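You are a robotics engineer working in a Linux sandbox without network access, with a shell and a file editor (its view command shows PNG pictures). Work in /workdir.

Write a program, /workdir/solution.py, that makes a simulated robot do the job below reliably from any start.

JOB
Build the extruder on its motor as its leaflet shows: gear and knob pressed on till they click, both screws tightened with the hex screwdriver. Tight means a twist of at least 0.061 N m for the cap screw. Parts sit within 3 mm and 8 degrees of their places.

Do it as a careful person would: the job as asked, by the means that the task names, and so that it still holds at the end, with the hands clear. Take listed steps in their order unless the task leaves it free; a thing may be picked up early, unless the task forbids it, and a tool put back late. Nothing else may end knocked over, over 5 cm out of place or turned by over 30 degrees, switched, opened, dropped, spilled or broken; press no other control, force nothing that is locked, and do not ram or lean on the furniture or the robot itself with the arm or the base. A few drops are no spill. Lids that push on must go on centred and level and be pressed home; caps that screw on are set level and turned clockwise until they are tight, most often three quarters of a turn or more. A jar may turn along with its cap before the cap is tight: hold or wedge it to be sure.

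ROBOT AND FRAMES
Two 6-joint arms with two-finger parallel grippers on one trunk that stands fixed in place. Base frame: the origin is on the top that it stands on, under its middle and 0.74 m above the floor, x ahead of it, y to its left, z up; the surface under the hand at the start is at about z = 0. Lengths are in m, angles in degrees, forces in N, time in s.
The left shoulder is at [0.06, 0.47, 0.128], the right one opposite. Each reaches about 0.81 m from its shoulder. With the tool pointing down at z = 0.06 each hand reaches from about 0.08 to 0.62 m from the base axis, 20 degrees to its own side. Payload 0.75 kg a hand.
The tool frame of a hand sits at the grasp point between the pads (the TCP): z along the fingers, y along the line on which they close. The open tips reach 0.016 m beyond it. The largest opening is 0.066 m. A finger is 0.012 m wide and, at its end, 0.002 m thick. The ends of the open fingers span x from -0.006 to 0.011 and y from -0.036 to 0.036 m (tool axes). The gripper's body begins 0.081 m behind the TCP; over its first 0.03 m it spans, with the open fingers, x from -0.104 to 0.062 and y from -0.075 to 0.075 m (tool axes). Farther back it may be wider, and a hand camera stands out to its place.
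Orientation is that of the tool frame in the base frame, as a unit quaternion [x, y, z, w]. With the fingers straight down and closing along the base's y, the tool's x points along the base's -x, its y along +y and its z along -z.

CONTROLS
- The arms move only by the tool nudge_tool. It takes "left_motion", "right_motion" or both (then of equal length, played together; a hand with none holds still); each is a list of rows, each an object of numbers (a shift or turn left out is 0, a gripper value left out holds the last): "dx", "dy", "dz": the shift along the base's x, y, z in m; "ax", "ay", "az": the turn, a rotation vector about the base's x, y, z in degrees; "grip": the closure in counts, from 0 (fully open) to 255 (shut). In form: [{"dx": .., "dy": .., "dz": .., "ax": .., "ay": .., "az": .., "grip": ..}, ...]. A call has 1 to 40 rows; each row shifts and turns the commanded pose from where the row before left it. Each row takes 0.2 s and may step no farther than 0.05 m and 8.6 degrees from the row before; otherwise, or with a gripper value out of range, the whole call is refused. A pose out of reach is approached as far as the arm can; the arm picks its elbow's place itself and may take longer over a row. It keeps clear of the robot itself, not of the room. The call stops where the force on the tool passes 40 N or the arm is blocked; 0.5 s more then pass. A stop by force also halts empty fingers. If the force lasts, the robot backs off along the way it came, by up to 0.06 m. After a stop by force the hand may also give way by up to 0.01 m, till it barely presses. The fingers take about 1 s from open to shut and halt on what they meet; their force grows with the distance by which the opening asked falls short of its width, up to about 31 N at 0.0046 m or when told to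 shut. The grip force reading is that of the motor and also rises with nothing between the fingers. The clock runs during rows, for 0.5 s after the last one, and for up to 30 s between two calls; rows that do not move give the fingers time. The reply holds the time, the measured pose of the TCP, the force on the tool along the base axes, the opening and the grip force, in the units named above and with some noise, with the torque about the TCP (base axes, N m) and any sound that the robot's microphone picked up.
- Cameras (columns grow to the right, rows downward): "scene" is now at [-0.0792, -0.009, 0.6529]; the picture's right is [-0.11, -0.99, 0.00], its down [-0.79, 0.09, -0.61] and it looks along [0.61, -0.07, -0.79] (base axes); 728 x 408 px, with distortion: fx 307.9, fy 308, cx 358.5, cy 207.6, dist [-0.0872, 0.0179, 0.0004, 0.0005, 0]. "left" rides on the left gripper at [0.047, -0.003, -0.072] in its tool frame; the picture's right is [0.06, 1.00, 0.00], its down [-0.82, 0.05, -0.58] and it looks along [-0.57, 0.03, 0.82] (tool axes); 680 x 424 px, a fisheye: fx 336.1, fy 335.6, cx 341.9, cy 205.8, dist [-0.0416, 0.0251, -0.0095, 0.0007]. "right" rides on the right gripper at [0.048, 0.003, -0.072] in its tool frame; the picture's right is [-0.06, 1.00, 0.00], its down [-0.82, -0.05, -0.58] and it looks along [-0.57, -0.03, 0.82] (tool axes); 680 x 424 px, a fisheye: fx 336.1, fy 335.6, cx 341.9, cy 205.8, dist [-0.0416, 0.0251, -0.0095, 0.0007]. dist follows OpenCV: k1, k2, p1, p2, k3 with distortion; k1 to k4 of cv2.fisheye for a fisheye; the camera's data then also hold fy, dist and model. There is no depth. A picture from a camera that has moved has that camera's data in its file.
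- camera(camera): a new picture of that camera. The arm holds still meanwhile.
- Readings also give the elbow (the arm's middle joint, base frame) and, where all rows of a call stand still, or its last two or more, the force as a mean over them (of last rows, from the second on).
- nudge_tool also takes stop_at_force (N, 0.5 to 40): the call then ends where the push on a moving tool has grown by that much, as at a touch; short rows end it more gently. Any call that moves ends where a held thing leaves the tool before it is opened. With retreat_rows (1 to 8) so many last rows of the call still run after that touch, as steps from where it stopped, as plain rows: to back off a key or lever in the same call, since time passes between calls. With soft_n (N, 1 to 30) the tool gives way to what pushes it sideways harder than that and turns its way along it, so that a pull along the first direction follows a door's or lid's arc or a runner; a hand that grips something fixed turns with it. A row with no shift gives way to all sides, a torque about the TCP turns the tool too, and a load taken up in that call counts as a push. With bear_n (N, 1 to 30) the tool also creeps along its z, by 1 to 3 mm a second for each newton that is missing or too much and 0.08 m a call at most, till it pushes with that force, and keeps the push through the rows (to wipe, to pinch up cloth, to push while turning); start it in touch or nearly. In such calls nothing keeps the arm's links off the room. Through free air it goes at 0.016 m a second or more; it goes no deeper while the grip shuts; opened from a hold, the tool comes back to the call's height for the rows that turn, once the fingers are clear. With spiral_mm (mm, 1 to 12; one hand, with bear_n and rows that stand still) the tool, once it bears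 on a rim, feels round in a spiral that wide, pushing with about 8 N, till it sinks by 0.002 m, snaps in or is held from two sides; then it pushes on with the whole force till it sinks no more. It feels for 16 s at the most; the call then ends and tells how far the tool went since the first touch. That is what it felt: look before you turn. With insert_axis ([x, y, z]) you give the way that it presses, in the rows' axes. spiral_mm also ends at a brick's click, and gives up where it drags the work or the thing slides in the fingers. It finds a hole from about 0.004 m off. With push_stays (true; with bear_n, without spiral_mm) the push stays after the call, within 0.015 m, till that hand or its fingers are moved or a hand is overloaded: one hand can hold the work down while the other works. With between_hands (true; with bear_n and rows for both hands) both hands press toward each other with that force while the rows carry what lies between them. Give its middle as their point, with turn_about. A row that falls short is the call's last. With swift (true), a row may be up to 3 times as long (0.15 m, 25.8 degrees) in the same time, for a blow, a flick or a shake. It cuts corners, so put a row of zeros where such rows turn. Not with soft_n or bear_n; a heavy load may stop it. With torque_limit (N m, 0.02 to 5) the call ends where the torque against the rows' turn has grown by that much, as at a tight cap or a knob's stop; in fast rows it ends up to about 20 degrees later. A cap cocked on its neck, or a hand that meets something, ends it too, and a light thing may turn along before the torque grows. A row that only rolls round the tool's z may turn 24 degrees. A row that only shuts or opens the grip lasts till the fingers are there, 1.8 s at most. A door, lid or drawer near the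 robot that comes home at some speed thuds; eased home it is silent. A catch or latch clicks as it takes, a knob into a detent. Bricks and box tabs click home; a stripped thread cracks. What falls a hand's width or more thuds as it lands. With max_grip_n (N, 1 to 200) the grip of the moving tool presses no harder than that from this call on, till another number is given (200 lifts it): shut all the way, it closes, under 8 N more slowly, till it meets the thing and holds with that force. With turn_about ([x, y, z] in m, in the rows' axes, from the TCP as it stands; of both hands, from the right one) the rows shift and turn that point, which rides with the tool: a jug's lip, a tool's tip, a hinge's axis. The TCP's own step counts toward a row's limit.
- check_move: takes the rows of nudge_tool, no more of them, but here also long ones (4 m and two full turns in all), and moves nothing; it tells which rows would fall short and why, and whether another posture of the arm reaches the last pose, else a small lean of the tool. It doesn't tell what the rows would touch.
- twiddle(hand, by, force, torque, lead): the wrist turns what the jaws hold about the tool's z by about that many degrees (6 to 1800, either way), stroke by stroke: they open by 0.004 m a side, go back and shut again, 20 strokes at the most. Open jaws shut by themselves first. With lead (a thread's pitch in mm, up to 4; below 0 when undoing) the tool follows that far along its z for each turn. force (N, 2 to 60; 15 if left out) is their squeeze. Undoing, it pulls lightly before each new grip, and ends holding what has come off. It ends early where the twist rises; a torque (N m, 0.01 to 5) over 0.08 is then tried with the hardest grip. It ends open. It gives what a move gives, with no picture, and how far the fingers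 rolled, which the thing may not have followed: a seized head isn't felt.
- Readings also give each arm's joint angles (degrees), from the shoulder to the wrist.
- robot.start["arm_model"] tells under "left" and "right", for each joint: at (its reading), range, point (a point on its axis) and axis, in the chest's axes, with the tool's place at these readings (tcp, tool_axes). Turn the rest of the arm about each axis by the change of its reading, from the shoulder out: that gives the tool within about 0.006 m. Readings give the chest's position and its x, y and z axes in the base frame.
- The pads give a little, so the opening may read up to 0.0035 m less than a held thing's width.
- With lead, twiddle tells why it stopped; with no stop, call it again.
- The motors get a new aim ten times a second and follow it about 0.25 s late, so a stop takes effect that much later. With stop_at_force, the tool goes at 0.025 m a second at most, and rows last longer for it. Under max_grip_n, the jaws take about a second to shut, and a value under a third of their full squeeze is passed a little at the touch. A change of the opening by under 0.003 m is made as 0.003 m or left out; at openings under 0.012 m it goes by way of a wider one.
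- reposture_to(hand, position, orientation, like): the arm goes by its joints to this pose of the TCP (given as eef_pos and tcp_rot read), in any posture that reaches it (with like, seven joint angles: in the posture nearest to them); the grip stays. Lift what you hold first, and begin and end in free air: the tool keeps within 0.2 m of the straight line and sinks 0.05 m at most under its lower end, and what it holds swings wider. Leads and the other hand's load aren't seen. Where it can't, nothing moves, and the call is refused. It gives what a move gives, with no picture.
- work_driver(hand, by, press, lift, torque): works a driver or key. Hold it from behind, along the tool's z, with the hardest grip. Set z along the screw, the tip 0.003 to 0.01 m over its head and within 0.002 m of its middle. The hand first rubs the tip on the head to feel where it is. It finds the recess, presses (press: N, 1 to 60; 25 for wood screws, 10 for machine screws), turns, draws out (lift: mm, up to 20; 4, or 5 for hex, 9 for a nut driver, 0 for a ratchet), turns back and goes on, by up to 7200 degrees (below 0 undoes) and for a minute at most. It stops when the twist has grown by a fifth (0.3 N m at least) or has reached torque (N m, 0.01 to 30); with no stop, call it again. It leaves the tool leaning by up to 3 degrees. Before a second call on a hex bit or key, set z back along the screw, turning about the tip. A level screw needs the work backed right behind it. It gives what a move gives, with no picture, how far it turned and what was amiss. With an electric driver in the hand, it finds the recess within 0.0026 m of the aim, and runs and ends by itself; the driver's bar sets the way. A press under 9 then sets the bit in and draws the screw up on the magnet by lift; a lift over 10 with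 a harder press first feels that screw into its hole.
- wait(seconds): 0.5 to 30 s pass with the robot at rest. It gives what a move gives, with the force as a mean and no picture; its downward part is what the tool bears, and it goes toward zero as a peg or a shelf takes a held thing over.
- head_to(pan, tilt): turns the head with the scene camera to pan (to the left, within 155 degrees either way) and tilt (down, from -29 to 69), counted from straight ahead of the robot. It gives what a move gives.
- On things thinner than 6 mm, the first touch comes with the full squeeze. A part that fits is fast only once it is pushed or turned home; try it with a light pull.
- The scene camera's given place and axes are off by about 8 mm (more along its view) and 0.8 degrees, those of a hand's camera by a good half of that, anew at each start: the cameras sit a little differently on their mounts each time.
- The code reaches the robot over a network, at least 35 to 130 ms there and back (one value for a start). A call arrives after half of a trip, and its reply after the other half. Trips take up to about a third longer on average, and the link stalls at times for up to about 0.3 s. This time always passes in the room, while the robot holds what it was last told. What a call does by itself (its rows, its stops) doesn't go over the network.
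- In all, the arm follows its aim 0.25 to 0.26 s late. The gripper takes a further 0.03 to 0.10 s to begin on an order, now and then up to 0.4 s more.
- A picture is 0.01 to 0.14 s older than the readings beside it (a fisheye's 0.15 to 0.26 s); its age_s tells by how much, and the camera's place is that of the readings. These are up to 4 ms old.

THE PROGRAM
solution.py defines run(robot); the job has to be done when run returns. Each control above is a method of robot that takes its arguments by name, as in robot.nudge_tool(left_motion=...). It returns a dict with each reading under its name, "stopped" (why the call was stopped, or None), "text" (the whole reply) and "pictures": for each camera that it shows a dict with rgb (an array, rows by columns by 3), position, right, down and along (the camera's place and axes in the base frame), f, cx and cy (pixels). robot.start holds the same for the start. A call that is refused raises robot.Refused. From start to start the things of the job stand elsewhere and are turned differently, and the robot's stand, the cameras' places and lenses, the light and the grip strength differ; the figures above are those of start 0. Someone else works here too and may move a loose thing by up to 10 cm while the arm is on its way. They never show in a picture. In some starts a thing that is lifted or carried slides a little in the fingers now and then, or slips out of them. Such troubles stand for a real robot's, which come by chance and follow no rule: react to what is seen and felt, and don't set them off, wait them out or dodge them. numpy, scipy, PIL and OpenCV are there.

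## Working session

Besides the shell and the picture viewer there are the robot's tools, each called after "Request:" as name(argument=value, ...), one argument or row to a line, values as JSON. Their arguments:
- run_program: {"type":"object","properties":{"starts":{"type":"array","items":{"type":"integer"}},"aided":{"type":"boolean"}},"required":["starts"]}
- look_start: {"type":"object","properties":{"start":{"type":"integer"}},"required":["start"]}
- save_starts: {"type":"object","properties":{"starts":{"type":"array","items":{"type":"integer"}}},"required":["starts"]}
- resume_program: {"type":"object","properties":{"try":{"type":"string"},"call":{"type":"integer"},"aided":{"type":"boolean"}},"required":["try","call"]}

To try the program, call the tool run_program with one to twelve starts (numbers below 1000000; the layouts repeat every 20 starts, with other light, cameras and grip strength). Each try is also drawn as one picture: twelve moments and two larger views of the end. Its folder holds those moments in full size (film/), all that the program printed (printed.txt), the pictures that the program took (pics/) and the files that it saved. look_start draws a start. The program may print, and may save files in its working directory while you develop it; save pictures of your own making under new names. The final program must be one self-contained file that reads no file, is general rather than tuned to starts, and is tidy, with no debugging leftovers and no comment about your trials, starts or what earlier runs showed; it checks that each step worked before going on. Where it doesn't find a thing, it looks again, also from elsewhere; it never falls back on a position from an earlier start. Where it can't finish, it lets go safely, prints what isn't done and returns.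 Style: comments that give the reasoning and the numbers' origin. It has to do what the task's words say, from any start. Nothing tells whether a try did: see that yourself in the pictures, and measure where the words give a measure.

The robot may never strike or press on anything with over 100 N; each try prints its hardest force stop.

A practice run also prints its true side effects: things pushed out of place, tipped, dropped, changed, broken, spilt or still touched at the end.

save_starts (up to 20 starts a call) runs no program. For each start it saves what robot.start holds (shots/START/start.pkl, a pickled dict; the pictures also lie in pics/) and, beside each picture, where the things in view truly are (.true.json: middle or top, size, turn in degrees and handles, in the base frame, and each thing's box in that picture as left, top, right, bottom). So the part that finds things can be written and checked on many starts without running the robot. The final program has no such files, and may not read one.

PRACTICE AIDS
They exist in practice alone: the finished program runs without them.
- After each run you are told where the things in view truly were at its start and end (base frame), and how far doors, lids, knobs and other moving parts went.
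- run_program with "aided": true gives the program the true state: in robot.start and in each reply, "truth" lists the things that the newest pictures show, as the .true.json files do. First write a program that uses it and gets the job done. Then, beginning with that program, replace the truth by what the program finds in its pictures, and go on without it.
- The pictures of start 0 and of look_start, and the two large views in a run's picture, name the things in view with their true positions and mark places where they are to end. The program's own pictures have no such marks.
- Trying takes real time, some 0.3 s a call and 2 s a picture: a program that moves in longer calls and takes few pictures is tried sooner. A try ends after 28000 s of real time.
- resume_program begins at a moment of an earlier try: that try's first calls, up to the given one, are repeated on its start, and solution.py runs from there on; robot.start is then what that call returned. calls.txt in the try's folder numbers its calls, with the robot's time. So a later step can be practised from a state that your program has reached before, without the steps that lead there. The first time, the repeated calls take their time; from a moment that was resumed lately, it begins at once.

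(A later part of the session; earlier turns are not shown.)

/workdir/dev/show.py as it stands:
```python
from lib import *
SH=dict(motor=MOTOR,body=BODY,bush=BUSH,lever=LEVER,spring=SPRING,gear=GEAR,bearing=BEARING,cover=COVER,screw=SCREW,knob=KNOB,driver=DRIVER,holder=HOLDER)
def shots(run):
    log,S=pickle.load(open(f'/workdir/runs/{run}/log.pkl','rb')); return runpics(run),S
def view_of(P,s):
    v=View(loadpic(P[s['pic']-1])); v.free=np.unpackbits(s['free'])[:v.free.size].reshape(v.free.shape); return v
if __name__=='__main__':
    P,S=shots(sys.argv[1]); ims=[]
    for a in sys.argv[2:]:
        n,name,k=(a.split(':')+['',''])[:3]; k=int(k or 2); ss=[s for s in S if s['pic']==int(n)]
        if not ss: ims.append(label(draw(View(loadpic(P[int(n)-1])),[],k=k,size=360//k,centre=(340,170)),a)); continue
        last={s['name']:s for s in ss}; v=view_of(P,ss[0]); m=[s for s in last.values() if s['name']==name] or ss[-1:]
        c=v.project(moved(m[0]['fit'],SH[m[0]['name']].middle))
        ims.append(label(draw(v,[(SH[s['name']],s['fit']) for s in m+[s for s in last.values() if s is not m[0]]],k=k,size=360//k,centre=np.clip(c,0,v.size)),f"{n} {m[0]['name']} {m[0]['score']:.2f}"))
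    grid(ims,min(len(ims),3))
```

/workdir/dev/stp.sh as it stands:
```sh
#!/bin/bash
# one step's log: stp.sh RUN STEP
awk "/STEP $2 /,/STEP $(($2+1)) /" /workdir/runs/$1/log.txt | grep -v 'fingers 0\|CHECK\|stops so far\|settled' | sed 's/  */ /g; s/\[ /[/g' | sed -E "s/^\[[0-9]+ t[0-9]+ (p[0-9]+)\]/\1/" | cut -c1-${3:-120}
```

Request:
run_program(
  starts=[410,431,452,473,495,516,537,558,564,587,601,629],
)

```text
start 410: the program ran to its end; ended at 1509 s after 944 calls; force stops 0; side effects: none; picture: runs/044_start410/film.png
truly, at the start (base frame, m): extruder body middle [0.207, 0.148, 0.011], turned 55.0 degrees; pivot bush middle [0.115, -0.057, 0.008], turned -48.0 degrees; tension lever middle [0.3, 0.153, 0.007], turned 102.0 degrees; idler bearing middle [0.196, -0.193, 0.004], turned 61.0 degrees; extruder cover middle [0.445, 0.13, 0.007], turned 92.0 degrees; pressure spring middle [0.446, -0.16, 0.005], turned -37.0 degrees; cap screw middle [0.395, -0.25, 0.022], turned 90.0 degrees; cap screw middle [0.395, -0.284, 0.022], turned 90.0 degrees; drive gear middle [0.272, -0.001, 0.007], turned -163.0 degrees; feed knob middle [0.454, -0.22, 0.007], turned 157.0 degrees; spent cartridge middle [0.342, 0.286, 0.028], turned -78.0 degrees; hex screwdriver middle [0.393, -0.331, 0.076], turned -90.0 degrees; new cartridge middle [0.311, 0.383, 0.028], turned -155.0 degrees; spring rest middle [0.295, -0.32, 0.003], turned -90.0 degrees; fan hood middle [0.44, 0.38, 0.02], turned -96.0 degrees; extruder leaflet middle [0.601, -0.153, 0.133], turned -87.0 degrees
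truly, at the end (base frame, m): extruder body middle [0.34, -0.08, 0.071], turned -90.0 degrees; tension lever middle [0.353, -0.076, 0.073], turned -88.0 degrees; idler bearing middle [0.34, -0.102, 0.075], turned -148.0 degrees; extruder cover middle [0.341, -0.08, 0.089], turned -90.0 degrees; pressure spring middle [0.344, -0.06, 0.072], turned -90.0 degrees; cap screw middle [0.317, -0.103, 0.073], turned -168.0 degrees; cap screw middle [0.317, -0.056, 0.073], turned -97.0 degrees; feed knob middle [0.34, -0.08, 0.095], turned 82.0 degrees; hex screwdriver middle [0.397, -0.328, 0.076], turned -90.0 degrees; new cartridge middle [0.311, 0.383, 0.028], turned -155.0 degrees; spent cartridge middle [0.342, 0.286, 0.028], turned -78.0 degrees; spring rest middle [0.295, -0.32, 0.003], turned -90.0 degrees; fan hood middle [0.44, 0.38, 0.02], turned -96.0 degrees; filter tub middle [0.33, 0.54, 0.033], turned -90.0 degrees
Built.
sim 1509 s, 944 calls, 141 pictures, cpu 140 s

start 431: the program ran to its end; ended at 1622 s after 1034 calls; force stops 0; side effects: none; picture: runs/044_start431/film.png
truly, at the start (base frame, m): extruder body middle [0.169, -0.063, 0.011], turned -103.0 degrees; pivot bush middle [0.343, -0.123, 0.008], turned -158.0 degrees; tension lever middle [0.139, 0.142, 0.007], turned -79.0 degrees; idler bearing middle [0.283, -0.082, 0.004], turned 89.0 degrees; extruder cover middle [0.276, 0.179, 0.007], turned -6.0 degrees; pressure spring middle [0.17, -0.149, 0.005], turned -116.0 degrees; cap screw middle [0.345, -0.15, 0.022], turned 90.0 degrees; cap screw middle [0.345, -0.184, 0.022], turned 90.0 degrees; drive gear middle [0.22, -0.138, 0.007], turned 159.0 degrees; feed knob middle [0.393, 0.058, 0.007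], turned -149.0 degrees; hex screwdriver middle [0.343, -0.231, 0.076], turned -90.0 degrees; spring rest middle [0.245, -0.22, 0.003], turned -90.0 degrees; extruder leaflet middle [0.55, 0.101, 0.133], turned -86.0 degrees; spent cartridge middle [0.292, 0.386, 0.028], turned -78.0 degrees; new cartridge middle [0.261, 0.483, 0.028], turned -155.0 degrees; fan hood middle [0.39, 0.48, 0.02], turned -96.0 degrees
truly, at the end (base frame, m): extruder body middle [0.29, 0.02, 0.071], turned -90.0 degrees; tension lever middle [0.303, 0.025, 0.073], turned -89.0 degrees; idler bearing middle [0.29, -0.001, 0.075], turned 166.0 degrees; extruder cover middle [0.291, 0.02, 0.089], turned -90.0 degrees; cap screw middle [0.267, -0.003, 0.073], turned 41.0 degrees; cap screw middle [0.266, 0.044, 0.073], turned 156.0 degrees; feed knob middle [0.29, 0.02, 0.095], turned -26.0 degrees; hex screwdriver middle [0.347, -0.23, 0.076], turned -90.0 degrees; spent cartridge middle [0.292, 0.386, 0.028], turned -78.0 degrees; new cartridge middle [0.261, 0.483, 0.028], turned -155.0 degrees; spring rest middle [0.245, -0.22, 0.003], turned -90.0 degrees; fan hood middle [0.39, 0.48, 0.02], turned -96.0 degrees; filter tub middle [0.28, 0.64, 0.033], turned -90.0 degrees
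Trying again to put in the gear: the gear slipped out of the fingers
Trying again to put in the gear: stopped in row 1 (right hand): the held thing left the tool; the commanded pose is now the measured one
Built.
sim 1622 s, 1034 calls, 178 pictures, cpu 146 s

start 452: the program ran to its end; ended at 1720 s after 1088 calls; force stops 0; side effects: none; picture: runs/044_start452/film.png
truly, at the start (base frame, m): extruder body middle [0.241, 0.144, 0.011], turned -111.0 degrees; pivot bush middle [0.379, 0.007, 0.008], turned -7.0 degrees; tension lever middle [0.02, 0.113, 0.007], turned 16.0 degrees; idler bearing middle [0.163, -0.025, 0.004], turned -37.0 degrees; extruder cover middle [0.395, 0.15, 0.007], turned -141.0 degrees; pressure spring middle [0.387, 0.068, 0.005], turned -162.0 degrees; cap screw middle [0.345, -0.15, 0.022], turned 90.0 degrees; cap screw middle [0.345, -0.184, 0.022], turned 90.0 degrees; drive gear middle [0.201, -0.081, 0.007], turned 178.0 degrees; feed knob middle [0.349, -0.078, 0.007], turned -81.0 degrees; hex screwdriver middle [0.343, -0.231, 0.076], turned -90.0 degrees; spent cartridge middle [0.292, 0.385, 0.028], turned -78.0 degrees; spring rest middle [0.245, -0.22, 0.003], turned -90.0 degrees; extruder leaflet middle [0.57, 0.033, 0.133], turned -89.0 degrees; new cartridge middle [0.261, 0.483, 0.028], turned -155.0 degrees; fan hood middle [0.39, 0.48, 0.02], turned -96.0 degrees
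truly, at the end (base frame, m): extruder body middle [0.29, 0.02, 0.071], turned -90.0 degrees; tension lever middle [0.304, 0.025, 0.073], turned -90.0 degrees; idler bearing middle [0.29, 0.0, 0.075], turned 49.0 degrees; extruder cover middle [0.29, 0.019, 0.089], turned -90.0 degrees; cap screw middle [0.267, -0.003, 0.073], turned 34.0 degrees; cap screw middle [0.267, 0.043, 0.073], turned 159.0 degrees; feed knob middle [0.29, 0.02, 0.095], turned -142.0 degrees; hex screwdriver middle [0.343, -0.228, 0.076], turned -89.0 degrees; spent cartridge middle [0.292, 0.385, 0.028], turned -78.0 degrees; new cartridge middle [0.261, 0.483, 0.028], turned -155.0 degrees; spring rest middle [0.245, -0.22, 0.003], turned -90.0 degrees; fan hood middle [0.39, 0.48, 0.02], turned -96.0 degrees; filter tub middle [0.28, 0.64, 0.033], turned -90.0 degrees
Built.
sim 1720 s, 1088 calls, 161 pictures, cpu 153 s

start 473: the program ran to its end; ended at 1387 s after 886 calls; force stops 0; side effects: none; picture: runs/044_start473/film.png
truly, at the start (base frame, m): extruder body middle [0.415, 0.221, 0.011], turned -111.0 degrees; pivot bush middle [0.39, 0.021, 0.008], turned -99.0 degrees; tension lever middle [0.31, 0.159, 0.007], turned 73.0 degrees; idler bearing middle [0.217, 0.122, 0.004], turned 2.0 degrees; extruder cover middle [0.224, -0.055, 0.007], turned 63.0 degrees; pressure spring middle [0.401, -0.137, 0.005], turned 77.0 degrees; cap screw middle [0.395, -0.2, 0.022], turned 90.0 degrees; cap screw middle [0.395, -0.234, 0.022], turned 90.0 degrees; drive gear middle [0.423, -0.033, 0.007], turned -5.0 degrees; feed knob middle [0.212, -0.292, 0.007], turned 123.0 degrees; hex screwdriver middle [0.393, -0.281, 0.076], turned -90.0 degrees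; spring rest middle [0.295, -0.27, 0.003], turned -90.0 degrees; spent cartridge middle [0.342, 0.335, 0.028], turned -78.0 degrees; extruder leaflet middle [0.607, -0.077, 0.133], turned -94.0 degrees; new cartridge middle [0.311, 0.433, 0.028], turned -155.0 degrees; fan hood middle [0.44, 0.43, 0.02], turned -96.0 degrees
truly, at the end (base frame, m): extruder body middle [0.34, -0.03, 0.071], turned -90.0 degrees; pivot bush middle [0.364, -0.054, 0.074], turned -34.0 degrees; tension lever middle [0.353, -0.026, 0.073], turned -89.0 degrees; idler bearing middle [0.341, -0.052, 0.075], turned -131.0 degrees; extruder cover middle [0.34, -0.031, 0.089], turned -90.0 degrees; pressure spring middle [0.344, -0.01, 0.072], turned -90.0 degrees; cap screw middle [0.317, -0.054, 0.073], turned 68.0 degrees; cap screw middle [0.317, -0.006, 0.073], turned -113.0 degrees; drive gear middle [0.34, -0.03, 0.074], turned -126.0 degrees; feed knob middle [0.34, -0.03, 0.095], turned 94.0 degrees; hex screwdriver middle [0.397, -0.278, 0.076], turned -90.0 degrees; spent cartridge middle [0.342, 0.335, 0.028], turned -78.0 degrees; new cartridge middle [0.311, 0.433, 0.028], turned -155.0 degrees; spring rest middle [0.295, -0.27, 0.003], turned -90.0 degrees; fan hood middle [0.44, 0.43, 0.02], turned -96.0 degrees; filter tub middle [0.33, 0.59, 0.033], turned -90.0 degrees
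Built.
sim 1387 s, 886 calls, 137 pictures, cpu 138 s

start 495: the program ran to its end; ended at 1551 s after 1011 calls; force stops 0; side effects: none; picture: runs/044_start495/film.png
truly, at the start (base frame, m): extruder body middle [0.128, -0.052, 0.011], turned -140.0 degrees; pivot bush middle [0.492, 0.222, 0.008], turned 43.0 degrees; tension lever middle [0.202, 0.125, 0.007], turned -106.0 degrees; idler bearing middle [0.269, -0.164, 0.004], turned 173.0 degrees; extruder cover middle [0.407, 0.141, 0.007], turned -52.0 degrees; pressure spring middle [0.394, -0.159, 0.005], turned 170.0 degrees; cap screw middle [0.395, -0.2, 0.022], turned 90.0 degrees; cap screw middle [0.395, -0.234, 0.022], turned 90.0 degrees; drive gear middle [0.225, -0.206, 0.007], turned -91.0 degrees; feed knob middle [0.438, -0.037, 0.007], turned 35.0 degrees; hex screwdriver middle [0.393, -0.281, 0.076], turned -90.0 degrees; spring rest middle [0.295, -0.27, 0.003], turned -90.0 degrees; spent cartridge middle [0.342, 0.335, 0.028], turned -78.0 degrees; extruder leaflet middle [0.597, -0.032, 0.133], turned -90.0 degrees; new cartridge middle [0.311, 0.433, 0.028], turned -155.0 degrees; fan hood middle [0.44, 0.43, 0.02], turned -96.0 degrees
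truly, at the end (base frame, m): extruder body middle [0.34, -0.03, 0.071], turned -89.0 degrees; tension lever middle [0.352, -0.026, 0.073], turned -89.0 degrees; idler bearing middle [0.339, -0.051, 0.075], turned -145.0 degrees; extruder cover middle [0.34, -0.03, 0.089], turned -90.0 degrees; pressure spring middle [0.344, -0.009, 0.071], turned 90.0 degrees; cap screw middle [0.317, -0.053, 0.073], turned 98.0 degrees; cap screw middle [0.317, -0.007, 0.073], turned -180.0 degrees; feed knob middle [0.34, -0.03, 0.095], turned -57.0 degrees; hex screwdriver middle [0.394, -0.28, 0.076], turned -90.0 degrees; spent cartridge middle [0.342, 0.335, 0.028], turned -78.0 degrees; new cartridge middle [0.311, 0.433, 0.028], turned -155.0 degrees; spring rest middle [0.295, -0.27, 0.003], turned -90.0 degrees; fan hood middle [0.44, 0.43, 0.02], turned -96.0 degrees; filter tub middle [0.33, 0.59, 0.033], turned -90.0 degrees
Built.
sim 1551 s, 1011 calls, 140 pictures, cpu 125 s

start 516: the program ran to its end; ended at 1488 s after 973 calls; force stops 0; side effects: none; picture: runs/044_start516/film.png
truly, at the start (base frame, m): extruder body middle [0.193, 0.199, 0.011], turned 64.0 degrees; pivot bush middle [0.102, 0.271, 0.008], turned 129.0 degrees; tension lever middle [0.324, 0.145, 0.007], turned -144.0 degrees; idler bearing middle [0.429, -0.168, 0.004], turned -120.0 degrees; extruder cover middle [0.311, 0.283, 0.007], turned 143.0 degrees; pressure spring middle [0.307, -0.092, 0.005], turned 48.0 degrees; cap screw middle [0.345, -0.15, 0.022], turned 90.0 degrees; cap screw middle [0.345, -0.184, 0.022], turned 90.0 degrees; drive gear middle [0.433, -0.05, 0.007], turned -95.0 degrees; feed knob middle [0.101, 0.052, 0.007],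 turned -160.0 degrees; hex screwdriver middle [0.343, -0.231, 0.076], turned -90.0 degrees; spring rest middle [0.245, -0.22, 0.003], turned -90.0 degrees; spent cartridge middle [0.292, 0.386, 0.028], turned -78.0 degrees; extruder leaflet middle [0.572, 0.01, 0.133], turned -89.0 degrees; new cartridge middle [0.261, 0.483, 0.028], turned -155.0 degrees; fan hood middle [0.39, 0.48, 0.02], turned -96.0 degrees
truly, at the end (base frame, m): extruder body middle [0.29, 0.02, 0.071], turned -90.0 degrees; tension lever middle [0.304, 0.025, 0.073], turned -89.0 degrees; idler bearing middle [0.291, -0.001, 0.075], turned 61.0 degrees; extruder cover middle [0.291, 0.02, 0.089], turned -91.0 degrees; cap screw middle [0.267, -0.003, 0.073], turned 40.0 degrees; cap screw middle [0.266, 0.044, 0.073], turned -118.0 degrees; feed knob middle [0.29, 0.02, 0.095], turned -25.0 degrees; hex screwdriver middle [0.347, -0.229, 0.076], turned -91.0 degrees; spent cartridge middle [0.292, 0.386, 0.028], turned -78.0 degrees; new cartridge middle [0.261, 0.483, 0.028], turned -155.0 degrees; spring rest middle [0.245, -0.22, 0.003], turned -90.0 degrees; fan hood middle [0.39, 0.48, 0.02], turned -96.0 degrees; filter tub middle [0.28, 0.64, 0.033], turned -90.0 degrees
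Built.
sim 1488 s, 973 calls, 153 pictures, cpu 134 s

start 537: the program ran to its end; ended at 1050 s after 650 calls; force stops 0; side effects: none; picture: runs/044_start537/film.png
truly, at the start (base frame, m): extruder body middle [0.318, 0.055, 0.011], turned -11.0 degrees; pivot bush middle [0.414, -0.203, 0.008], turned 170.0 degrees; tension lever middle [0.098, 0.054, 0.007], turned 69.0 degrees; idler bearing middle [0.252, -0.248, 0.004], turned -175.0 degrees; extruder cover middle [0.161, -0.124, 0.007], turned 27.0 degrees; pressure spring middle [0.183, -0.189, 0.005], turned 71.0 degrees; cap screw middle [0.345, -0.25, 0.022], turned 90.0 degrees; cap screw middle [0.345, -0.284, 0.022], turned 90.0 degrees; drive gear middle [0.364, -0.077, 0.007], turned -120.0 degrees; feed knob middle [0.23, -0.2, 0.007], turned 71.0 degrees; hex screwdriver middle [0.343, -0.331, 0.076], turned -90.0 degrees; spring rest middle [0.245, -0.32, 0.003], turned -90.0 degrees; extruder leaflet middle [0.555, -0.076, 0.133], turned -90.0 degrees; spent cartridge middle [0.292, 0.286, 0.028], turned -78.0 degrees; fan hood middle [0.39, 0.38, 0.02], turned -96.0 degrees; new cartridge middle [0.261, 0.383, 0.028], turned -155.0 degrees
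truly, at the end (base frame, m): extruder body middle [0.29, -0.08, 0.071], turned -90.0 degrees; pivot bush middle [0.313, -0.103, 0.074], turned 102.0 degrees; tension lever middle [0.303, -0.075, 0.073], turned -89.0 degrees; idler bearing middle [0.29, -0.1, 0.076], turned -172.0 degrees; extruder cover middle [0.291, -0.079, 0.089], turned -92.0 degrees; pressure spring middle [0.295, -0.058, 0.071], turned -92.0 degrees; cap screw middle [0.171, -0.047, 0.003], turned -180.0 degrees; cap screw middle [0.345, -0.284, 0.022], turned 90.0 degrees; feed knob middle [0.23, -0.2, 0.007], turned 71.0 degrees; hex screwdriver middle [0.343, -0.331, 0.076], turned -90.0 degrees; new cartridge middle [0.261, 0.383, 0.028], turned -155.0 degrees; spent cartridge middle [0.292, 0.286, 0.028], turned -78.0 degrees; spring rest middle [0.245, -0.32, 0.003], turned -90.0 degrees; fan hood middle [0.39, 0.38, 0.02], turned -96.0 degrees; filter tub middle [0.28, 0.54, 0.033], turned -90.0 degrees
Trying again to put in the screw: the screw does not go in
Trying again to put in the screw: neither hand can get at the motor
Trying again to put in the screw: neither hand can get at the motor
Trying again to put in the screw: neither hand can get at the motor
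Trying again to put in the screw: neither hand can get at the motor
Trying again to put in the screw: neither hand can get at the motor
Trying again to put in the screw: neither hand can get at the motor
Trying again to put in the screw: neither hand can get at the motor
Trying again to put in the screw: neither hand can get at the motor
Trying again to put in the screw: neither hand can get at the motor
Trying again to put in the screw: neither hand can get at the motor
Trying again to put in the screw: neither hand can get at the motor
Giving up at step 9: could not put in the screw.
sim 1050 s, 650 calls, 113 pictures, cpu 95 s

start 558: the program ran to its end; ended at 1450 s after 989 calls; force stops 0; side effects: none; picture: runs/044_start558/film.png
truly, at the start (base frame, m): extruder body middle [0.369, 0.111, 0.011], turned -95.0 degrees; pivot bush middle [0.309, 0.108, 0.008], turned -16.0 degrees; tension lever middle [0.197, 0.15, 0.007], turned 2.0 degrees; idler bearing middle [0.228, -0.05, 0.004], turned 166.0 degrees; extruder cover middle [0.398, 0.229, 0.007], turned -175.0 degrees; pressure spring middle [0.219, -0.221, 0.005], turned -10.0 degrees; cap screw middle [0.395, -0.2, 0.022], turned 90.0 degrees; cap screw middle [0.395, -0.234, 0.022], turned 90.0 degrees; drive gear middle [0.078, -0.203, 0.007], turned -59.0 degrees; feed knob middle [0.432, 0.006, 0.007], turned -138.0 degrees; hex screwdriver middle [0.393, -0.281, 0.076], turned -90.0 degrees; spring rest middle [0.295, -0.27, 0.003], turned -90.0 degrees; spent cartridge middle [0.342, 0.336, 0.028], turned -78.0 degrees; extruder leaflet middle [0.598, 0.023, 0.133], turned -90.0 degrees; new cartridge middle [0.311, 0.433, 0.028], turned -155.0 degrees
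truly, at the end (base frame, m): extruder body middle [0.34, -0.03, 0.071], turned -90.0 degrees; tension lever middle [0.354, -0.025, 0.073], turned -89.0 degrees; idler bearing middle [0.341, -0.051, 0.075], turned -117.0 degrees; extruder cover middle [0.34, -0.03, 0.089], turned -89.0 degrees; cap screw middle [0.317, -0.053, 0.073], turned 59.0 degrees; cap screw middle [0.317, -0.006, 0.073], turned -127.0 degrees; feed knob middle [0.34, -0.03, 0.095], turned -65.0 degrees; hex screwdriver middle [0.397, -0.278, 0.076], turned -91.0 degrees; spent cartridge middle [0.342, 0.336, 0.028], turned -78.0 degrees; new cartridge middle [0.311, 0.433, 0.028], turned -155.0 degrees; spring rest middle [0.295, -0.27, 0.003], turned -90.0 degrees; fan hood middle [0.44, 0.43, 0.02], turned -96.0 degrees; filter tub middle [0.33, 0.59, 0.033], turned -90.0 degrees
Trying again to put in the body: the body is not where it was
Built.
sim 1450 s, 989 calls, 156 pictures, cpu 152 s

start 564: the program ran to its end; ended at 1389 s after 933 calls; force stops 0; side effects: none; picture: runs/044_start564/film.png
truly, at the start (base frame, m): extruder body middle [0.324, 0.141, 0.011], turned 174.0 degrees; pivot bush middle [0.074, -0.127, 0.008], turned 9.0 degrees; tension lever middle [0.39, 0.006, 0.007], turned -40.0 degrees; idler bearing middle [0.134, -0.334, 0.004], turned 63.0 degrees; extruder cover middle [0.152, 0.146, 0.007], turned 110.0 degrees; pressure spring middle [0.177, -0.295, 0.005], turned 156.0 degrees; cap screw middle [0.345, -0.2, 0.022], turned 90.0 degrees; cap screw middle [0.345, -0.234, 0.022], turned 90.0 degrees; drive gear middle [0.194, 0.081, 0.007], turned 159.0 degrees; feed knob middle [0.065, -0.239, 0.007], turned 37.0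 degrees; hex screwdriver middle [0.343, -0.281, 0.076], turned -90.0 degrees; extruder leaflet middle [0.555, 0.049, 0.133], turned -88.0 degrees; spent cartridge middle [0.292, 0.336, 0.028], turned -78.0 degrees; spring rest middle [0.245, -0.27, 0.003], turned -90.0 degrees; new cartridge middle [0.261, 0.433, 0.028], turned -155.0 degrees; fan hood middle [0.39, 0.43, 0.02], turned -96.0 degrees
truly, at the end (base frame, m): extruder body middle [0.29, -0.03, 0.071], turned -90.0 degrees; tension lever middle [0.304, -0.025, 0.073], turned -90.0 degrees; idler bearing middle [0.291, -0.051, 0.075], turned 110.0 degrees; extruder cover middle [0.291, -0.031, 0.089], turned -90.0 degrees; cap screw middle [0.267, -0.053, 0.073], turned 81.0 degrees; cap screw middle [0.267, -0.006, 0.073], turned -154.0 degrees; feed knob middle [0.29, -0.03, 0.095], turned -9.0 degrees; hex screwdriver middle [0.348, -0.278, 0.076], turned -90.0 degrees; spent cartridge middle [0.292, 0.336, 0.028], turned -78.0 degrees; new cartridge middle [0.261, 0.433, 0.028], turned -155.0 degrees; spring rest middle [0.245, -0.27, 0.003], turned -90.0 degrees; fan hood middle [0.39, 0.43, 0.02], turned -96.0 degrees; filter tub middle [0.28, 0.59, 0.033], turned -90.0 degrees
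Built.
sim 1389 s, 933 calls, 149 pictures, cpu 111 s

start 587: the program ran to its end; ended at 1402 s after 936 calls; force stops 0; side effects: none; picture: runs/044_start587/film.png
truly, at the start (base frame, m): extruder body middle [0.338, 0.132, 0.011], turned 120.0 degrees; pivot bush middle [0.188, -0.122, 0.008], turned -179.0 degrees; tension lever middle [0.219, 0.036, 0.007], turned -18.0 degrees; idler bearing middle [0.231, -0.338, 0.004], turned -80.0 degrees; extruder cover middle [0.27, -0.17, 0.007], turned -101.0 degrees; pressure spring middle [0.48, -0.107, 0.005], turned 105.0 degrees; cap screw middle [0.395, -0.25, 0.022], turned 90.0 degrees; cap screw middle [0.395, -0.284, 0.022], turned 90.0 degrees; drive gear middle [0.463, -0.142, 0.007], turned -4.0 degrees; feed knob middle [0.342, -0.374, 0.007], turned 103.0 degrees; hex screwdriver middle [0.393, -0.331, 0.076], turned -90.0 degrees; spring rest middle [0.295, -0.32, 0.003], turned -90.0 degrees; spent cartridge middle [0.342, 0.286, 0.028], turned -78.0 degrees; extruder leaflet middle [0.621, -0.063, 0.133], turned -91.0 degrees; new cartridge middle [0.311, 0.383, 0.028], turned -155.0 degrees; fan hood middle [0.44, 0.38, 0.02], turned -96.0 degrees
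truly, at the end (base frame, m): extruder body middle [0.34, -0.08, 0.071], turned -90.0 degrees; pivot bush middle [0.364, -0.103, 0.074], turned 147.0 degrees; tension lever middle [0.352, -0.075, 0.073], turned -88.0 degrees; idler bearing middle [0.34, -0.102, 0.075], turned -2.0 degrees; extruder cover middle [0.34, -0.08, 0.089], turned -90.0 degrees; pressure spring middle [0.344, -0.059, 0.071], turned -89.0 degrees; cap screw middle [0.317, -0.103, 0.073], turned 65.0 degrees; cap screw middle [0.317, -0.056, 0.073], turned -84.0 degrees; drive gear middle [0.34, -0.08, 0.074], turned -109.0 degrees; feed knob middle [0.34, -0.08, 0.095], turned -167.0 degrees; hex screwdriver middle [0.393, -0.331, 0.076], turned -90.0 degrees; new cartridge middle [0.311, 0.383, 0.028], turned -155.0 degrees; spent cartridge middle [0.342, 0.286, 0.028], turned -78.0 degrees; spring rest middle [0.295, -0.32, 0.003], turned -90.0 degrees; fan hood middle [0.44, 0.38, 0.02], turned -96.0 degrees; filter tub middle [0.33, 0.54, 0.033], turned -90.0 degrees
Trying again to put in the body: the body is not where it was
Built.
sim 1402 s, 936 calls, 143 pictures, cpu 140 s

start 601: the program ran to its end; ended at 1523 s after 974 calls; force stops 0; side effects: none; picture: runs/044_start601/film.png
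truly, at the start (base frame, m): extruder body middle [0.41, 0.085, 0.011], turned 72.0 degrees; pivot bush middle [0.303, -0.2, 0.008], turned -126.0 degrees; tension lever middle [0.491, 0.241, 0.007], turned 89.0 degrees; idler bearing middle [0.397, -0.172, 0.004], turned 57.0 degrees; extruder cover middle [0.108, 0.062, 0.007], turned 148.0 degrees; pressure spring middle [0.346, -0.383, 0.005], turned 66.0 degrees; cap screw middle [0.395, -0.25, 0.022], turned 90.0 degrees; cap screw middle [0.395, -0.284, 0.022], turned 90.0 degrees; drive gear middle [0.479, -0.007, 0.007], turned 169.0 degrees; feed knob middle [0.453, -0.207, 0.007], turned -131.0 degrees; hex screwdriver middle [0.393, -0.331, 0.076], turned -90.0 degrees; spent cartridge middle [0.342, 0.285, 0.028], turned -78.0 degrees; spring rest middle [0.295, -0.32, 0.003], turned -90.0 degrees; extruder leaflet middle [0.618, -0.042, 0.133], turned -92.0 degrees; new cartridge middle [0.311, 0.383, 0.028], turned -155.0 degrees; fan hood middle [0.44, 0.38, 0.02], turned -96.0 degrees
truly, at the end (base frame, m): extruder body middle [0.34, -0.08, 0.071], turned -90.0 degrees; pivot bush middle [0.364, -0.104, 0.074], turned -101.0 degrees; tension lever middle [0.353, -0.076, 0.073], turned -88.0 degrees; idler bearing middle [0.34, -0.102, 0.075], turned 134.0 degrees; extruder cover middle [0.34, -0.08, 0.089], turned -90.0 degrees; pressure spring middle [0.344, -0.059, 0.071], turned -90.0 degrees; cap screw middle [0.317, -0.103, 0.073], turned 73.0 degrees; cap screw middle [0.317, -0.057, 0.073], turned -87.0 degrees; drive gear middle [0.34, -0.08, 0.074], turned -57.0 degrees; feed knob middle [0.34, -0.08, 0.095], turned 171.0 degrees; hex screwdriver middle [0.397, -0.328, 0.076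], turned -90.0 degrees; new cartridge middle [0.311, 0.383, 0.028], turned -155.0 degrees; spent cartridge middle [0.342, 0.285, 0.028], turned -78.0 degrees; spring rest middle [0.295, -0.32, 0.003], turned -90.0 degrees; fan hood middle [0.44, 0.38, 0.02], turned -96.0 degrees; filter tub middle [0.33, 0.54, 0.033], turned -90.0 degrees
Built.
sim 1522 s, 974 calls, 151 pictures, cpu 177 s

start 629: the program ran to its end; ended at 1761 s after 1105 calls; force stops 0; side effects: none; picture: runs/044_start629/film.png
truly, at the start (base frame, m): extruder body middle [0.341, 0.231, 0.011], turned 127.0 degrees; pivot bush middle [0.423, 0.094, 0.008], turned 20.0 degrees; tension lever middle [0.213, 0.133, 0.007], turned -31.0 degrees; idler bearing middle [0.447, 0.012, 0.004], turned 24.0 degrees; extruder cover middle [0.348, 0.332, 0.007], turned -29.0 degrees; pressure spring middle [0.335, -0.089, 0.005], turned 57.0 degrees; cap screw middle [0.395, -0.1, 0.022], turned 90.0 degrees; cap screw middle [0.395, -0.134, 0.022], turned 90.0 degrees; drive gear middle [0.401, -0.252, 0.007], turned 77.0 degrees; feed knob middle [0.216, 0.009, 0.007], turned -139.0 degrees; hex screwdriver middle [0.393, -0.181, 0.076], turned -90.0 degrees; spring rest middle [0.295, -0.17, 0.003], turned -90.0 degrees; spent cartridge middle [0.342, 0.436, 0.028], turned -78.0 degrees; extruder leaflet middle [0.619, 0.191, 0.133], turned -92.0 degrees; new cartridge middle [0.311, 0.533, 0.028], turned -155.0 degrees
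truly, at the end (base frame, m): extruder body middle [0.34, 0.07, 0.071], turned -90.0 degrees; tension lever middle [0.353, 0.075, 0.073], turned -89.0 degrees; idler bearing middle [0.34, 0.049, 0.075], turned -17.0 degrees; extruder cover middle [0.34, 0.069, 0.089], turned -90.0 degrees; cap screw middle [0.316, 0.047, 0.073], turned 170.0 degrees; cap screw middle [0.316, 0.094, 0.073], turned -156.0 degrees; feed knob middle [0.34, 0.07, 0.095], turned -21.0 degrees; hex screwdriver middle [0.398, -0.18, 0.076], turned -90.0 degrees; spent cartridge middle [0.342, 0.436, 0.028], turned -78.0 degrees; spring rest middle [0.295, -0.17, 0.003], turned -90.0 degrees; new cartridge middle [0.311, 0.533, 0.028], turned -155.0 degrees; fan hood middle [0.44, 0.53, 0.02], turned -96.0 degrees
Built.
sim 1761 s, 1105 calls, 154 pictures, cpu 149 s
```

```bash
cd /workdir; dev/stp.sh 044_start537 8 150 | tail -22; echo; dev/stp.sh 044_start537 9 150 | grep -v "see motor\|SETBACK put in the screw neither" | head -130
```

```text
p81 see motor 0.85 10 m 0.00 [0.08 0.06 -0.06 0.01 -0.01 0.01] 0.1s
p81 see body 0.00 0 m 0.00 [0. -0. 0. 0. -0. 0.] 0.0s
p81 see lever 0.40 25 m 0.00 [0.11 -0.04 0.02 0.01 -0.01 -0.04] 0.0s
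p81 see lever 0.56 28 m 0.00 [0.02 0.15 0.01 0.01 0. -1.53] 0.1s
p82 see cover 0.79 256 m 0.00 [-0.22 0.03 0.69 0.1 -0.06 0.13] 0.1s
p82 see motor 0.71 53 m 0.00 [0.09 0.01 -0.1 0.1 -0.05 -0.06] 0.1s
p82 see body 0.86 141 m 0.00 [-0.04 0.07 0.14 0.01 0. 0.14] 0.0s
p82 see lever 0.78 155 m 0.00 [-0.22 0.18 -0.18 -0.1 -0.03 1.29] 0.0s
p83 see cover 0.80 256 m 0.00 [-0.17 0.05 0.6 0.09 -0.14 0.09] 0.1s
p83 see motor 0.91 65 m 0.00 [-0.11 -0.13 0.05 -0.03 0.03 -0.06] 0.0s
p83 see body 0.00 0 m 0.00 [0. 0. 0. -0. 0. -0.] 0.0s
p83 see lever 0.36 29 m 0.00 [0.17 -0.18 0.02 0.01 0.01 -0.13] 0.0s
p83 see lever 0.59 30 m 0.00 [0.02 -0.18 -0.02 -0.01 -0. -1.49] 0.1s
p83 grip [0.07 -0.09 -4.42 0.19 0.15 -0.58] doubt [0.34 0.25 0.57 0.43 0.57 0.24]
p83 lower -0.28 lag -0.28 push 3.31
p83 lowered [-0.47 -0.05 -0.28 0.26 0.2 -0.19]
p84 see motor 0.77 121 m 0.00 [-0.15 0.08 0.05 0. 0. -0.04] 0.1s
p84 see body 0.00 0 m 0.00 [0. 0. 0. -0. -0. 0.] 0.0s
p84 see lever 0.54 55 m 0.00 [-0.09 -0.12 0.02 -0.01 0. 1.73] 0.1s
p84 see cover 0.80 297 m 0.00 [-0.31 0.31 -0.12 -0.04 0.26 -0.15] 0.1s
p84 placed cover [-0.22 0.24 -0.35 -0.01 0.13 -0.12] True
p84 STEP 9 put in the screw

p84 STEP 9 put in the screw
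p85 see cover 0.81 305 m 0.00 [0.14 -0.08 0.53 -0.03 0.22 0.02] 0.1s
p85 see body 0.00 0 m 0.00 [-0. 0. 0. 0. 0. -0.] 0.0s
p85 see lever 0.65 59 m 0.00 [0.05 -0.13 0.2 0.09 0.01 0.23] 0.0s
p85 squeeze? [array([-0.55, -0.52, 0.2 ]), array([-0.22, 0.21, -0.11])] ['motor', 'cover', 'lever']
p85 squeezed 58.50 [0.04 -0.3 1. -0.05 -0.15 -0.04]
p86 see cover 0.81 283 m 0.00 [0.18 -0.08 0.04 0.02 0.31 -0.17] 0.1s
p86 see body 0.00 0 m 0.00 [-0. 0. 0. 0. -0. 0.] 0.0s
p86 see lever 0.63 48 m 0.00 [0.15 0.16 0.07 -0.03 0.02 -0.16] 0.0s
p86 squeeze? [array([0., 0., 0.]), array([0.04, -0.09, -0.18])] ['motor', 'cover', 'lever']
p87 see holder 0.83 372 m 0.00 [-1.59 0.96 1.7 0.03 0.03 -0.41] 0.1s
p87 see screw 0.76 107 m 0.29 [0.79 0.5 -1.22 -0.34 0.03 -0.01] 0.0s
p87 PLAN screw right 0.40 best put 0.30 lean 0.00 tilt 0.37
p88 see holder 0.72 337 m 0.00 [-0.72 0.41 1.75 -0.08 0.11 0.12] 0.1s
p88 see screw 0.64 83 m 0.00 [0.17 0.39 -1. -0.2 -0.11 0.01] 0.0s
p89 see holder 0.73 291 m 0.00 [-0.34 0.31 1.44 0.02 0.05 -0.05] 0.1s
p89 see screw 0.64 90 m -0.00 [0.63 0.62 -2.37 -0.11 0.12 -0.01] 0.0s
p90 see screw 0.59 102 m 0.23 [-0.13 -0.08 0.71 -0.1 0.02 -0. ] 0.0s
p90 took screw [-0.68 0.72 0.22 -0.25 0.19 -0.07] width 7.00
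p91 see screw 0.64 164 m 0.25 [0.16 -0.22 0.28 -0.57 -0.13 0. ] 0.1s
p91 see screw 0.64 164 m 0.25 [0.19 -0.19 -0.26 -0.94 0.21 0.03] 0.2s
p91 see screw 0.64 164 m 0.25 [0.15 -0.27 0.1 -0.8 0.01 0. ] 0.4s
p91 held [-0.15 -0.02 -4.54 0.17 0.01 -0. ] 7.00
p92 see screw 0.73 163 m 0.31 [0.24 -0.84 0.68 -0.93 -0.56 -0.01] 0.1s
p92 see cover 0.71 137 m 0.00 [0.03 -0.81 0.15 0.23 -0.04 -0.03] 0.0s
p92 see body 0.56 76 m 0.00 [-0.37 -0.3 -0. 0.01 -0.04 -0.17] 0.1s
p92 see lever 0.27 46 m 0.00 [0.02 0.26 0.06 -0.04 -0. 0.02] 0.0s
p92 see lever 0.65 40 m 0.00 [-0.3 0.84 0.01 -0.05 -0.02 -1.51] 0.1s
p93 see screw 0.66 164 m 0.34 [-0.12 -1.51 1.1 -1.79 -0.06 -0.01] 0.1s
p93 see cover 0.72 110 m 0.00 [-0.19 -0.83 0.1 0.22 -0.09 -0.08] 0.0s
p93 see body 0.66 99 m 0.00 [-0.25 -0.45 -0.04 0.04 -0.05 -0.01] 0.0s
p93 see lever 0.63 41 m 0.00 [-0.03 0.06 -0. -0.02 -0.02 -0.07] 0.0s
p93 grip [-0.03 -0.05 -4.49 0.53 0.84 0. ] doubt [0.39 0.42 0.65 0.68 0.65 0.53]
p93 lower 0.40 lag -0.24 push -0.40
p94 in hole? -1.204382 -0.1104463
p94 lower 18.60 lag 2.78 push 5.26
p94 lowered [0.81 0.44 22.3 0.32 -0.31 0.08]
p95 see screw 0.73 166 m 0.34 [-0.48 -2.06 1.69 -2.45 0.43 -0. ] 0.1s
p95 see cover 0.70 115 m 0.00 [-0.21 -1.26 0.18 0.16 -0.12 0.99] 0.1s
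p95 see body 0.73 105 m 0.00 [-0.32 -0.29 -0.03 0.07 -0.04 0.12] 0.0s
p95 see lever 0.64 33 m 0.00 [0.08 0.3 0.05 -0.04 -0.01 -0.09] 0.0s
p95 grip [0.01 -0.04 -4.47 0.58 1.74 0.01] doubt [0.49 0.5 0.66 0.83 0.82 0.54]
p95 lower 0.53 lag 0.53 push 0.02
p96 in hole? -1.3187244 -0.17121227
p96 lower 17.99 lag 2.06 push 9.90
p96 lowered [2.01 2.15 21.69 0.47 -0.39 -0.04]
p97 see screw 0.60 166 m 0.34 [-0.31 -0.99 1.5 -0.9 0.3 0. ] 0.1s
p97 see screw 0.72 170 m 0.35 [-1.49 -3.86 1.3 -6.55 2.39 -0.03] 0.2s
p97 SLID screw [-3.24 -2.58 1.3 -4.45 5.37 -0.04] 0.60 0.72
p97 see cover 0.70 111 m 0.00 [-0.75 -0.73 0.44 0.04 -0.03 0.05] 0.1s
p97 see body 0.65 110 m 0.00 [-0.14 -0.32 -0.05 0.09 -0.04 -0.08] 0.0s
p97 see lever 0.61 27 m 0.00 [0.16 0.14 0.05 -0.03 -0. 0.05] 0.0s
p97 grip [0.03 0.02 -4.56 0.33 8.24 0.05] doubt [0.8 0.81 1.68 1.15 1.16 0.62]
p97 lower 3.14 lag 3.09 push 8.42
p98 in hole? -1.2994045 -0.5705252
p98 see cover 0.61 148 m 0.00 [-0.38 -0.98 0.28 -0.01 -0.17 -0.05] 0.1s
p98 see screw 0.71 178 m 0.33 [-2.13 -6.57 1.82 -10.44 3.34 -0.02] 0.1s
p98 on cover at [-0.89 -1.55 26.89 -6.7 6.98 -0.23] grip [0.22 0.07 -4.98 0.11 18.67 0.1 ]
p98 lowered [-0.89 -1.55 26.89 -6.7 6.98 -0.23]
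p99 see screw 0.75 175 m 0.25 [-0.31 -0.42 1.22 0.59 0.25 -0. ] 0.1s
p99 see cover 0.65 171 m 0.00 [-0.44 0.13 0.56 -0.12 -0.19 -0.06] 0.1s
p99 see body 0.69 164 m 0.00 [-0.06 -1.57 -0.27 0.18 -0.17 -0.43] 0.1s
p99 see lever 0.73 61 m 0.00 [0.31 -0.14 0.09 -0.05 0.01 1.79] 0.0s
p99 grip [0.19 0.08 -4.98 -0.02 18.39 0.12] doubt [0.56 0.55 0.45 1.08 1.1 0.7 ]
p99 lower 3.84 lag 3.82 push 7.38
p100 in hole? -1.2543279 -0.016209522
p100 see cover 0.61 162 m 0.00 [0.26 0.61 0.77 -0.08 -0.12 -0.11] 0.1s
p100 see screw 0.77 178 m 0.26 [-0.78 -1.93 0.61 -2.49 1.18 -0.04] 0.1s
p100 on cover at [-1.11 -0.94 26.43 -1.67 1.48 -0.16] grip [0.19 0.09 -5.43 -0.21 21. 0.15]
p100 lowered [-1.11 -0.94 26.43 -1.67 1.48 -0.16]
p101 see screw 0.76 177 m 0.23 [-0.71 -2.12 1.26 -1.66 0.77 -0. ] 0.2s
p101 see cover 0.60 166 m 0.00 [0.42 0.27 0.26 -0.05 0.1 -0.27] 0.1s
p101 see body 0.58 206 m 0.00 [-0.74 -0.96 -0.14 0.07 -0.14 -0.1 ] 0.1s
p101 see lever 0.69 71 m 0.00 [-0.13 -0.06 0.22 -0.05 0.08 4.46] 0.1s
p101 grip [0.31 0.1 -5.44 -0.32 22.25 0.17] doubt [0.55 0.57 0.35 1.14 1.13 0.77]
p101 lower 4.10 lag 4.10 push 4.24
p102 in hole? -1.086434 0.08389979
p102 see cover 0.61 177 m 0.00 [0.47 0.49 0.67 -0.06 -0.02 -0.61] 0.1s
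p102 see screw 0.75 179 m 0.23 [-0.84 -2.44 1.03 -2.68 1.14 0.01] 0.2s
p102 on cover at [-0.54 -0.14 26.44 -1.71 1.95 -0.07] grip [0.36 0.1 -5.63 -0.46 25.12 0.19]
p102 lowered [-0.54 -0.14 26.44 -1.71 1.95 -0.07]
p103 see screw 0.71 175 m 0.25 [1.2 4.32 0.58 7.88 -1.97 -0.01] 0.2s
p103 see cover 0.65 189 m 0.00 [0.07 0.06 0.31 -0.08 0.03 -0.78] 0.1s
p103 see body 0.54 228 m 0.00 [-0.49 -0.59 -0.08 0.04 -0.1 -0.28] 0.1s
p103 see lever 0.77 56 m 0.00 [0.1 0.02 0.09 -0.07 0.01 -0.79] 0.1s
p103 grip [0.26 0.07 -5.63 -0.47 21.03 0.21] doubt [0.6 0.6 0.37 1.2 1.18 0.83]
p103 lower 4.21 lag 4.21 push 4.92
p104 in hole? -1.2391567 0.07641329
p104 see cover 0.62 176 m 0.00 [0.19 0.11 0.64 -0.05 -0.13 -0.03] 0.1s
p104 see screw 0.78 177 m 0.29 [-1.15 -2.82 1.61 -2.26 1.26 -0. ] 0.2s
p104 on cover at [-0.21 0.03 26.43 -1.61 1.66 -0.03] grip [0.55 0.11 -5.61 -0.75 23.76 0.25]
p104 lowered [-0.21 0.03 26.43 -1.61 1.66 -0.03]
p105 see screw 0.77 177 m 0.28 [-0.26 -0.44 1.21 0.72 0.15 0. ] 0.2s
p105 see cover 0.64 186 m 0.00 [-0.23 -0.44 0.23 -0.01 -0.03 -0.27] 0.1s
p105 see body 0.56 224 m 0.00 [-0.3 -0.23 0. -0.05 -0.11 0.3 ] 0.1s
p105 see lever 0.79 58 m 0.00 [0.09 -0.08 0.05 -0.06 0.02 -0.65] 0.1s
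p105 grip [0.51 0.11 -5.65 -0.83 23.38 0.27] doubt [0.55 0.55 0.34 1.11 1.12 0.89]
p105 lower 4.17 lag 4.17 push 6.12
p106 in hole? -1.240787 -0.014396716
p106 see cover 0.65 187 m 0.00 [0.1 -0.03 0.6 0.01 -0.1 -0.07] 0.1s
p106 see screw 0.79 179 m 0.31 [-0.91 -3.8 1.85 -4.06 1.19 0.01] 0.2s
p106 on cover at [0.5 -0.17 26.48 -2.46 2.31 0.15] grip [0.62 0.07 -5.5 -0.83 27.43 0.23]
p106 lowered [0.5 -0.17 26.48 -2.46 2.31 0.15]
p107 see screw 0.77 179 m 0.28 [-0.44 -1.86 1.41 -1.71 0.53 0.01] 0.2s
p107 see cover 0.68 192 m 0.00 [0.13 0.09 0.37 -0.06 -0.01 -0.2 ] 0.1s
p107 see body 0.59 212 m 0.00 [0.45 -0.28 -0.22 0.12 0.04 0.92] 0.1s
p107 see lever 0.79 59 m 0.00 [-0.05 0.1 0.06 -0.1 0. -0.23] 0.1s
p107 grip [0.49 0.05 -5.5 -0.83 28.3 0.22] doubt [0.68 0.68 0.37 1.27 1.28 0.94]
p107 lower 3.58 lag 3.58 push 5.16
p108 in hole? -0.991545 0.022872632
p108 see cover 0.65 209 m 0.00 [0.16 -0.41 0.29 0.04 -0.12 -0.07] 0.1s
p108 see screw 0.78 181 m 0.30 [-1.77 -6.02 2.32 -6.04 1.93 -0. ] 0.2s
p108 on cover at [0.53 -0.17 26.58 -4. 3.92 -0.17] grip [0.76 0.06 -5.84 -0.95 34.77 0.2 ]
p108 lowered [0.53 -0.17 26.58 -4. 3.92 -0.17]
p109 see screw 0.75 181 m 0.26 [-0.18 -0.44 1.91 3.4 -0.74 0. ] 0.2s
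p109 see cover 0.73 230 m 0.00 [-0.2 -0.48 0.44 -0.01 -0.01 -0.11] 0.1s
p109 see body 0.59 237 m 0.00 [-0.13 -0.74 -0.06 0.01 -0.09 -0.31] 0.1s
p109 see lever 0.74 67 m 0.00 [0.04 -0.11 0.07 -0.06 0.03 -0.87] 0.1s
p109 grip [0.84 0.06 -5.93 -0.99 33.3 0.23] doubt [0.66 0.64 0.38 1.23 1.25 1. ]
p109 lower 3.85 lag 3.58 push 4.86
p110 in hole? -1.3573017 0.101869285
p110 see cover 0.74 216 m 0.00 [-0.18 -0.47 0.53 0.03 -0.22 -0.06] 0.1s
p110 see screw 0.79 181 m 0.30 [-0.53 -1.46 1.45 -0.15 0.28 0.02] 0.2s
p110 on cover at [0.26 0.14 26.4 0.33 -0.45 -0.22] grip [0.77 0.07 -5.95 -1.07 33.41 0.25]
p110 lowered [0.26 0.14 26.4 0.33 -0.45 -0.22]
p111 see screw 0.79 181 m 0.28 [-0.65 -1.97 1.74 -0.08 0.32 0. ] 0.2s
p111 see cover 0.72 217 m 0.00 [-0.09 -0.56 0.26 0.02 0.01 -0.35] 0.1s
p111 see body 0.61 237 m 0.00 [-0.25 -0.44 -0.02 -0.03 -0.2 -0.17] 0.1s
p111 see lever 0.67 79 m 0.00 [-0.07 0.06 0.18 0.04 0.13 3.88] 0.1s
p111 grip [0.81 0.07 -6. -1.15 33.5 0.28] doubt [0.62 0.61 0.29 1.2 1.22 1.04]
```

```bash
cd /workdir; dev/stp.sh 044_start537 9 150 | grep -v "see motor\|SETBACK put in the screw neither" | tail -n +131; cd dev; python3 show.py 044_start537 86:cover:2 93:screw:2 94::2 95:screw:2 96::2 97:screw:2 98:screw:2 104:screw:2 111:screw:2
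```

```text
p111 lower 3.97 lag 3.97 push 5.08
p112 in hole? -1.3529102 0.053801652
p112 see cover 0.73 227 m 0.00 [-0.16 -0.16 0.45 0.06 -0.17 -0.03] 0.1s
p112 see screw 0.78 182 m 0.29 [-1.31 -4.61 2.33 -3.3 1.08 0.01] 0.3s
p112 on cover at [0.24 0.25 26.46 -2.19 2.34 -0.2 ] grip [1.06 0.07 -6.04 -1.23 37.15 0.26]
p112 lowered [0.24 0.25 26.46 -2.19 2.34 -0.2 ]
p112 DOWN 11.15 [173.67 -55.57 1.92] tilt 65.00 fall 0.00 hand 28.02
p113 see screw 0.72 181 m 0.22 [-0.58 2.01 -3.63 4.97 1.26 -0.17] 0.1s
p113 see screw 0.76 179 m 0.22 [-0.6 2.43 -2.69 6.57 1.62 -0.13] 0.2s
p113 see screw 0.76 179 m 0.22 [-0.6 2.42 -2.75 6.51 1.6 -0.13] 0.5s
p113 lower 0.32 lag 3.37 push 0.62
p113 SETBACK put in the screw the screw does not go in
p113 UNFINISHED could not put in the screw
```

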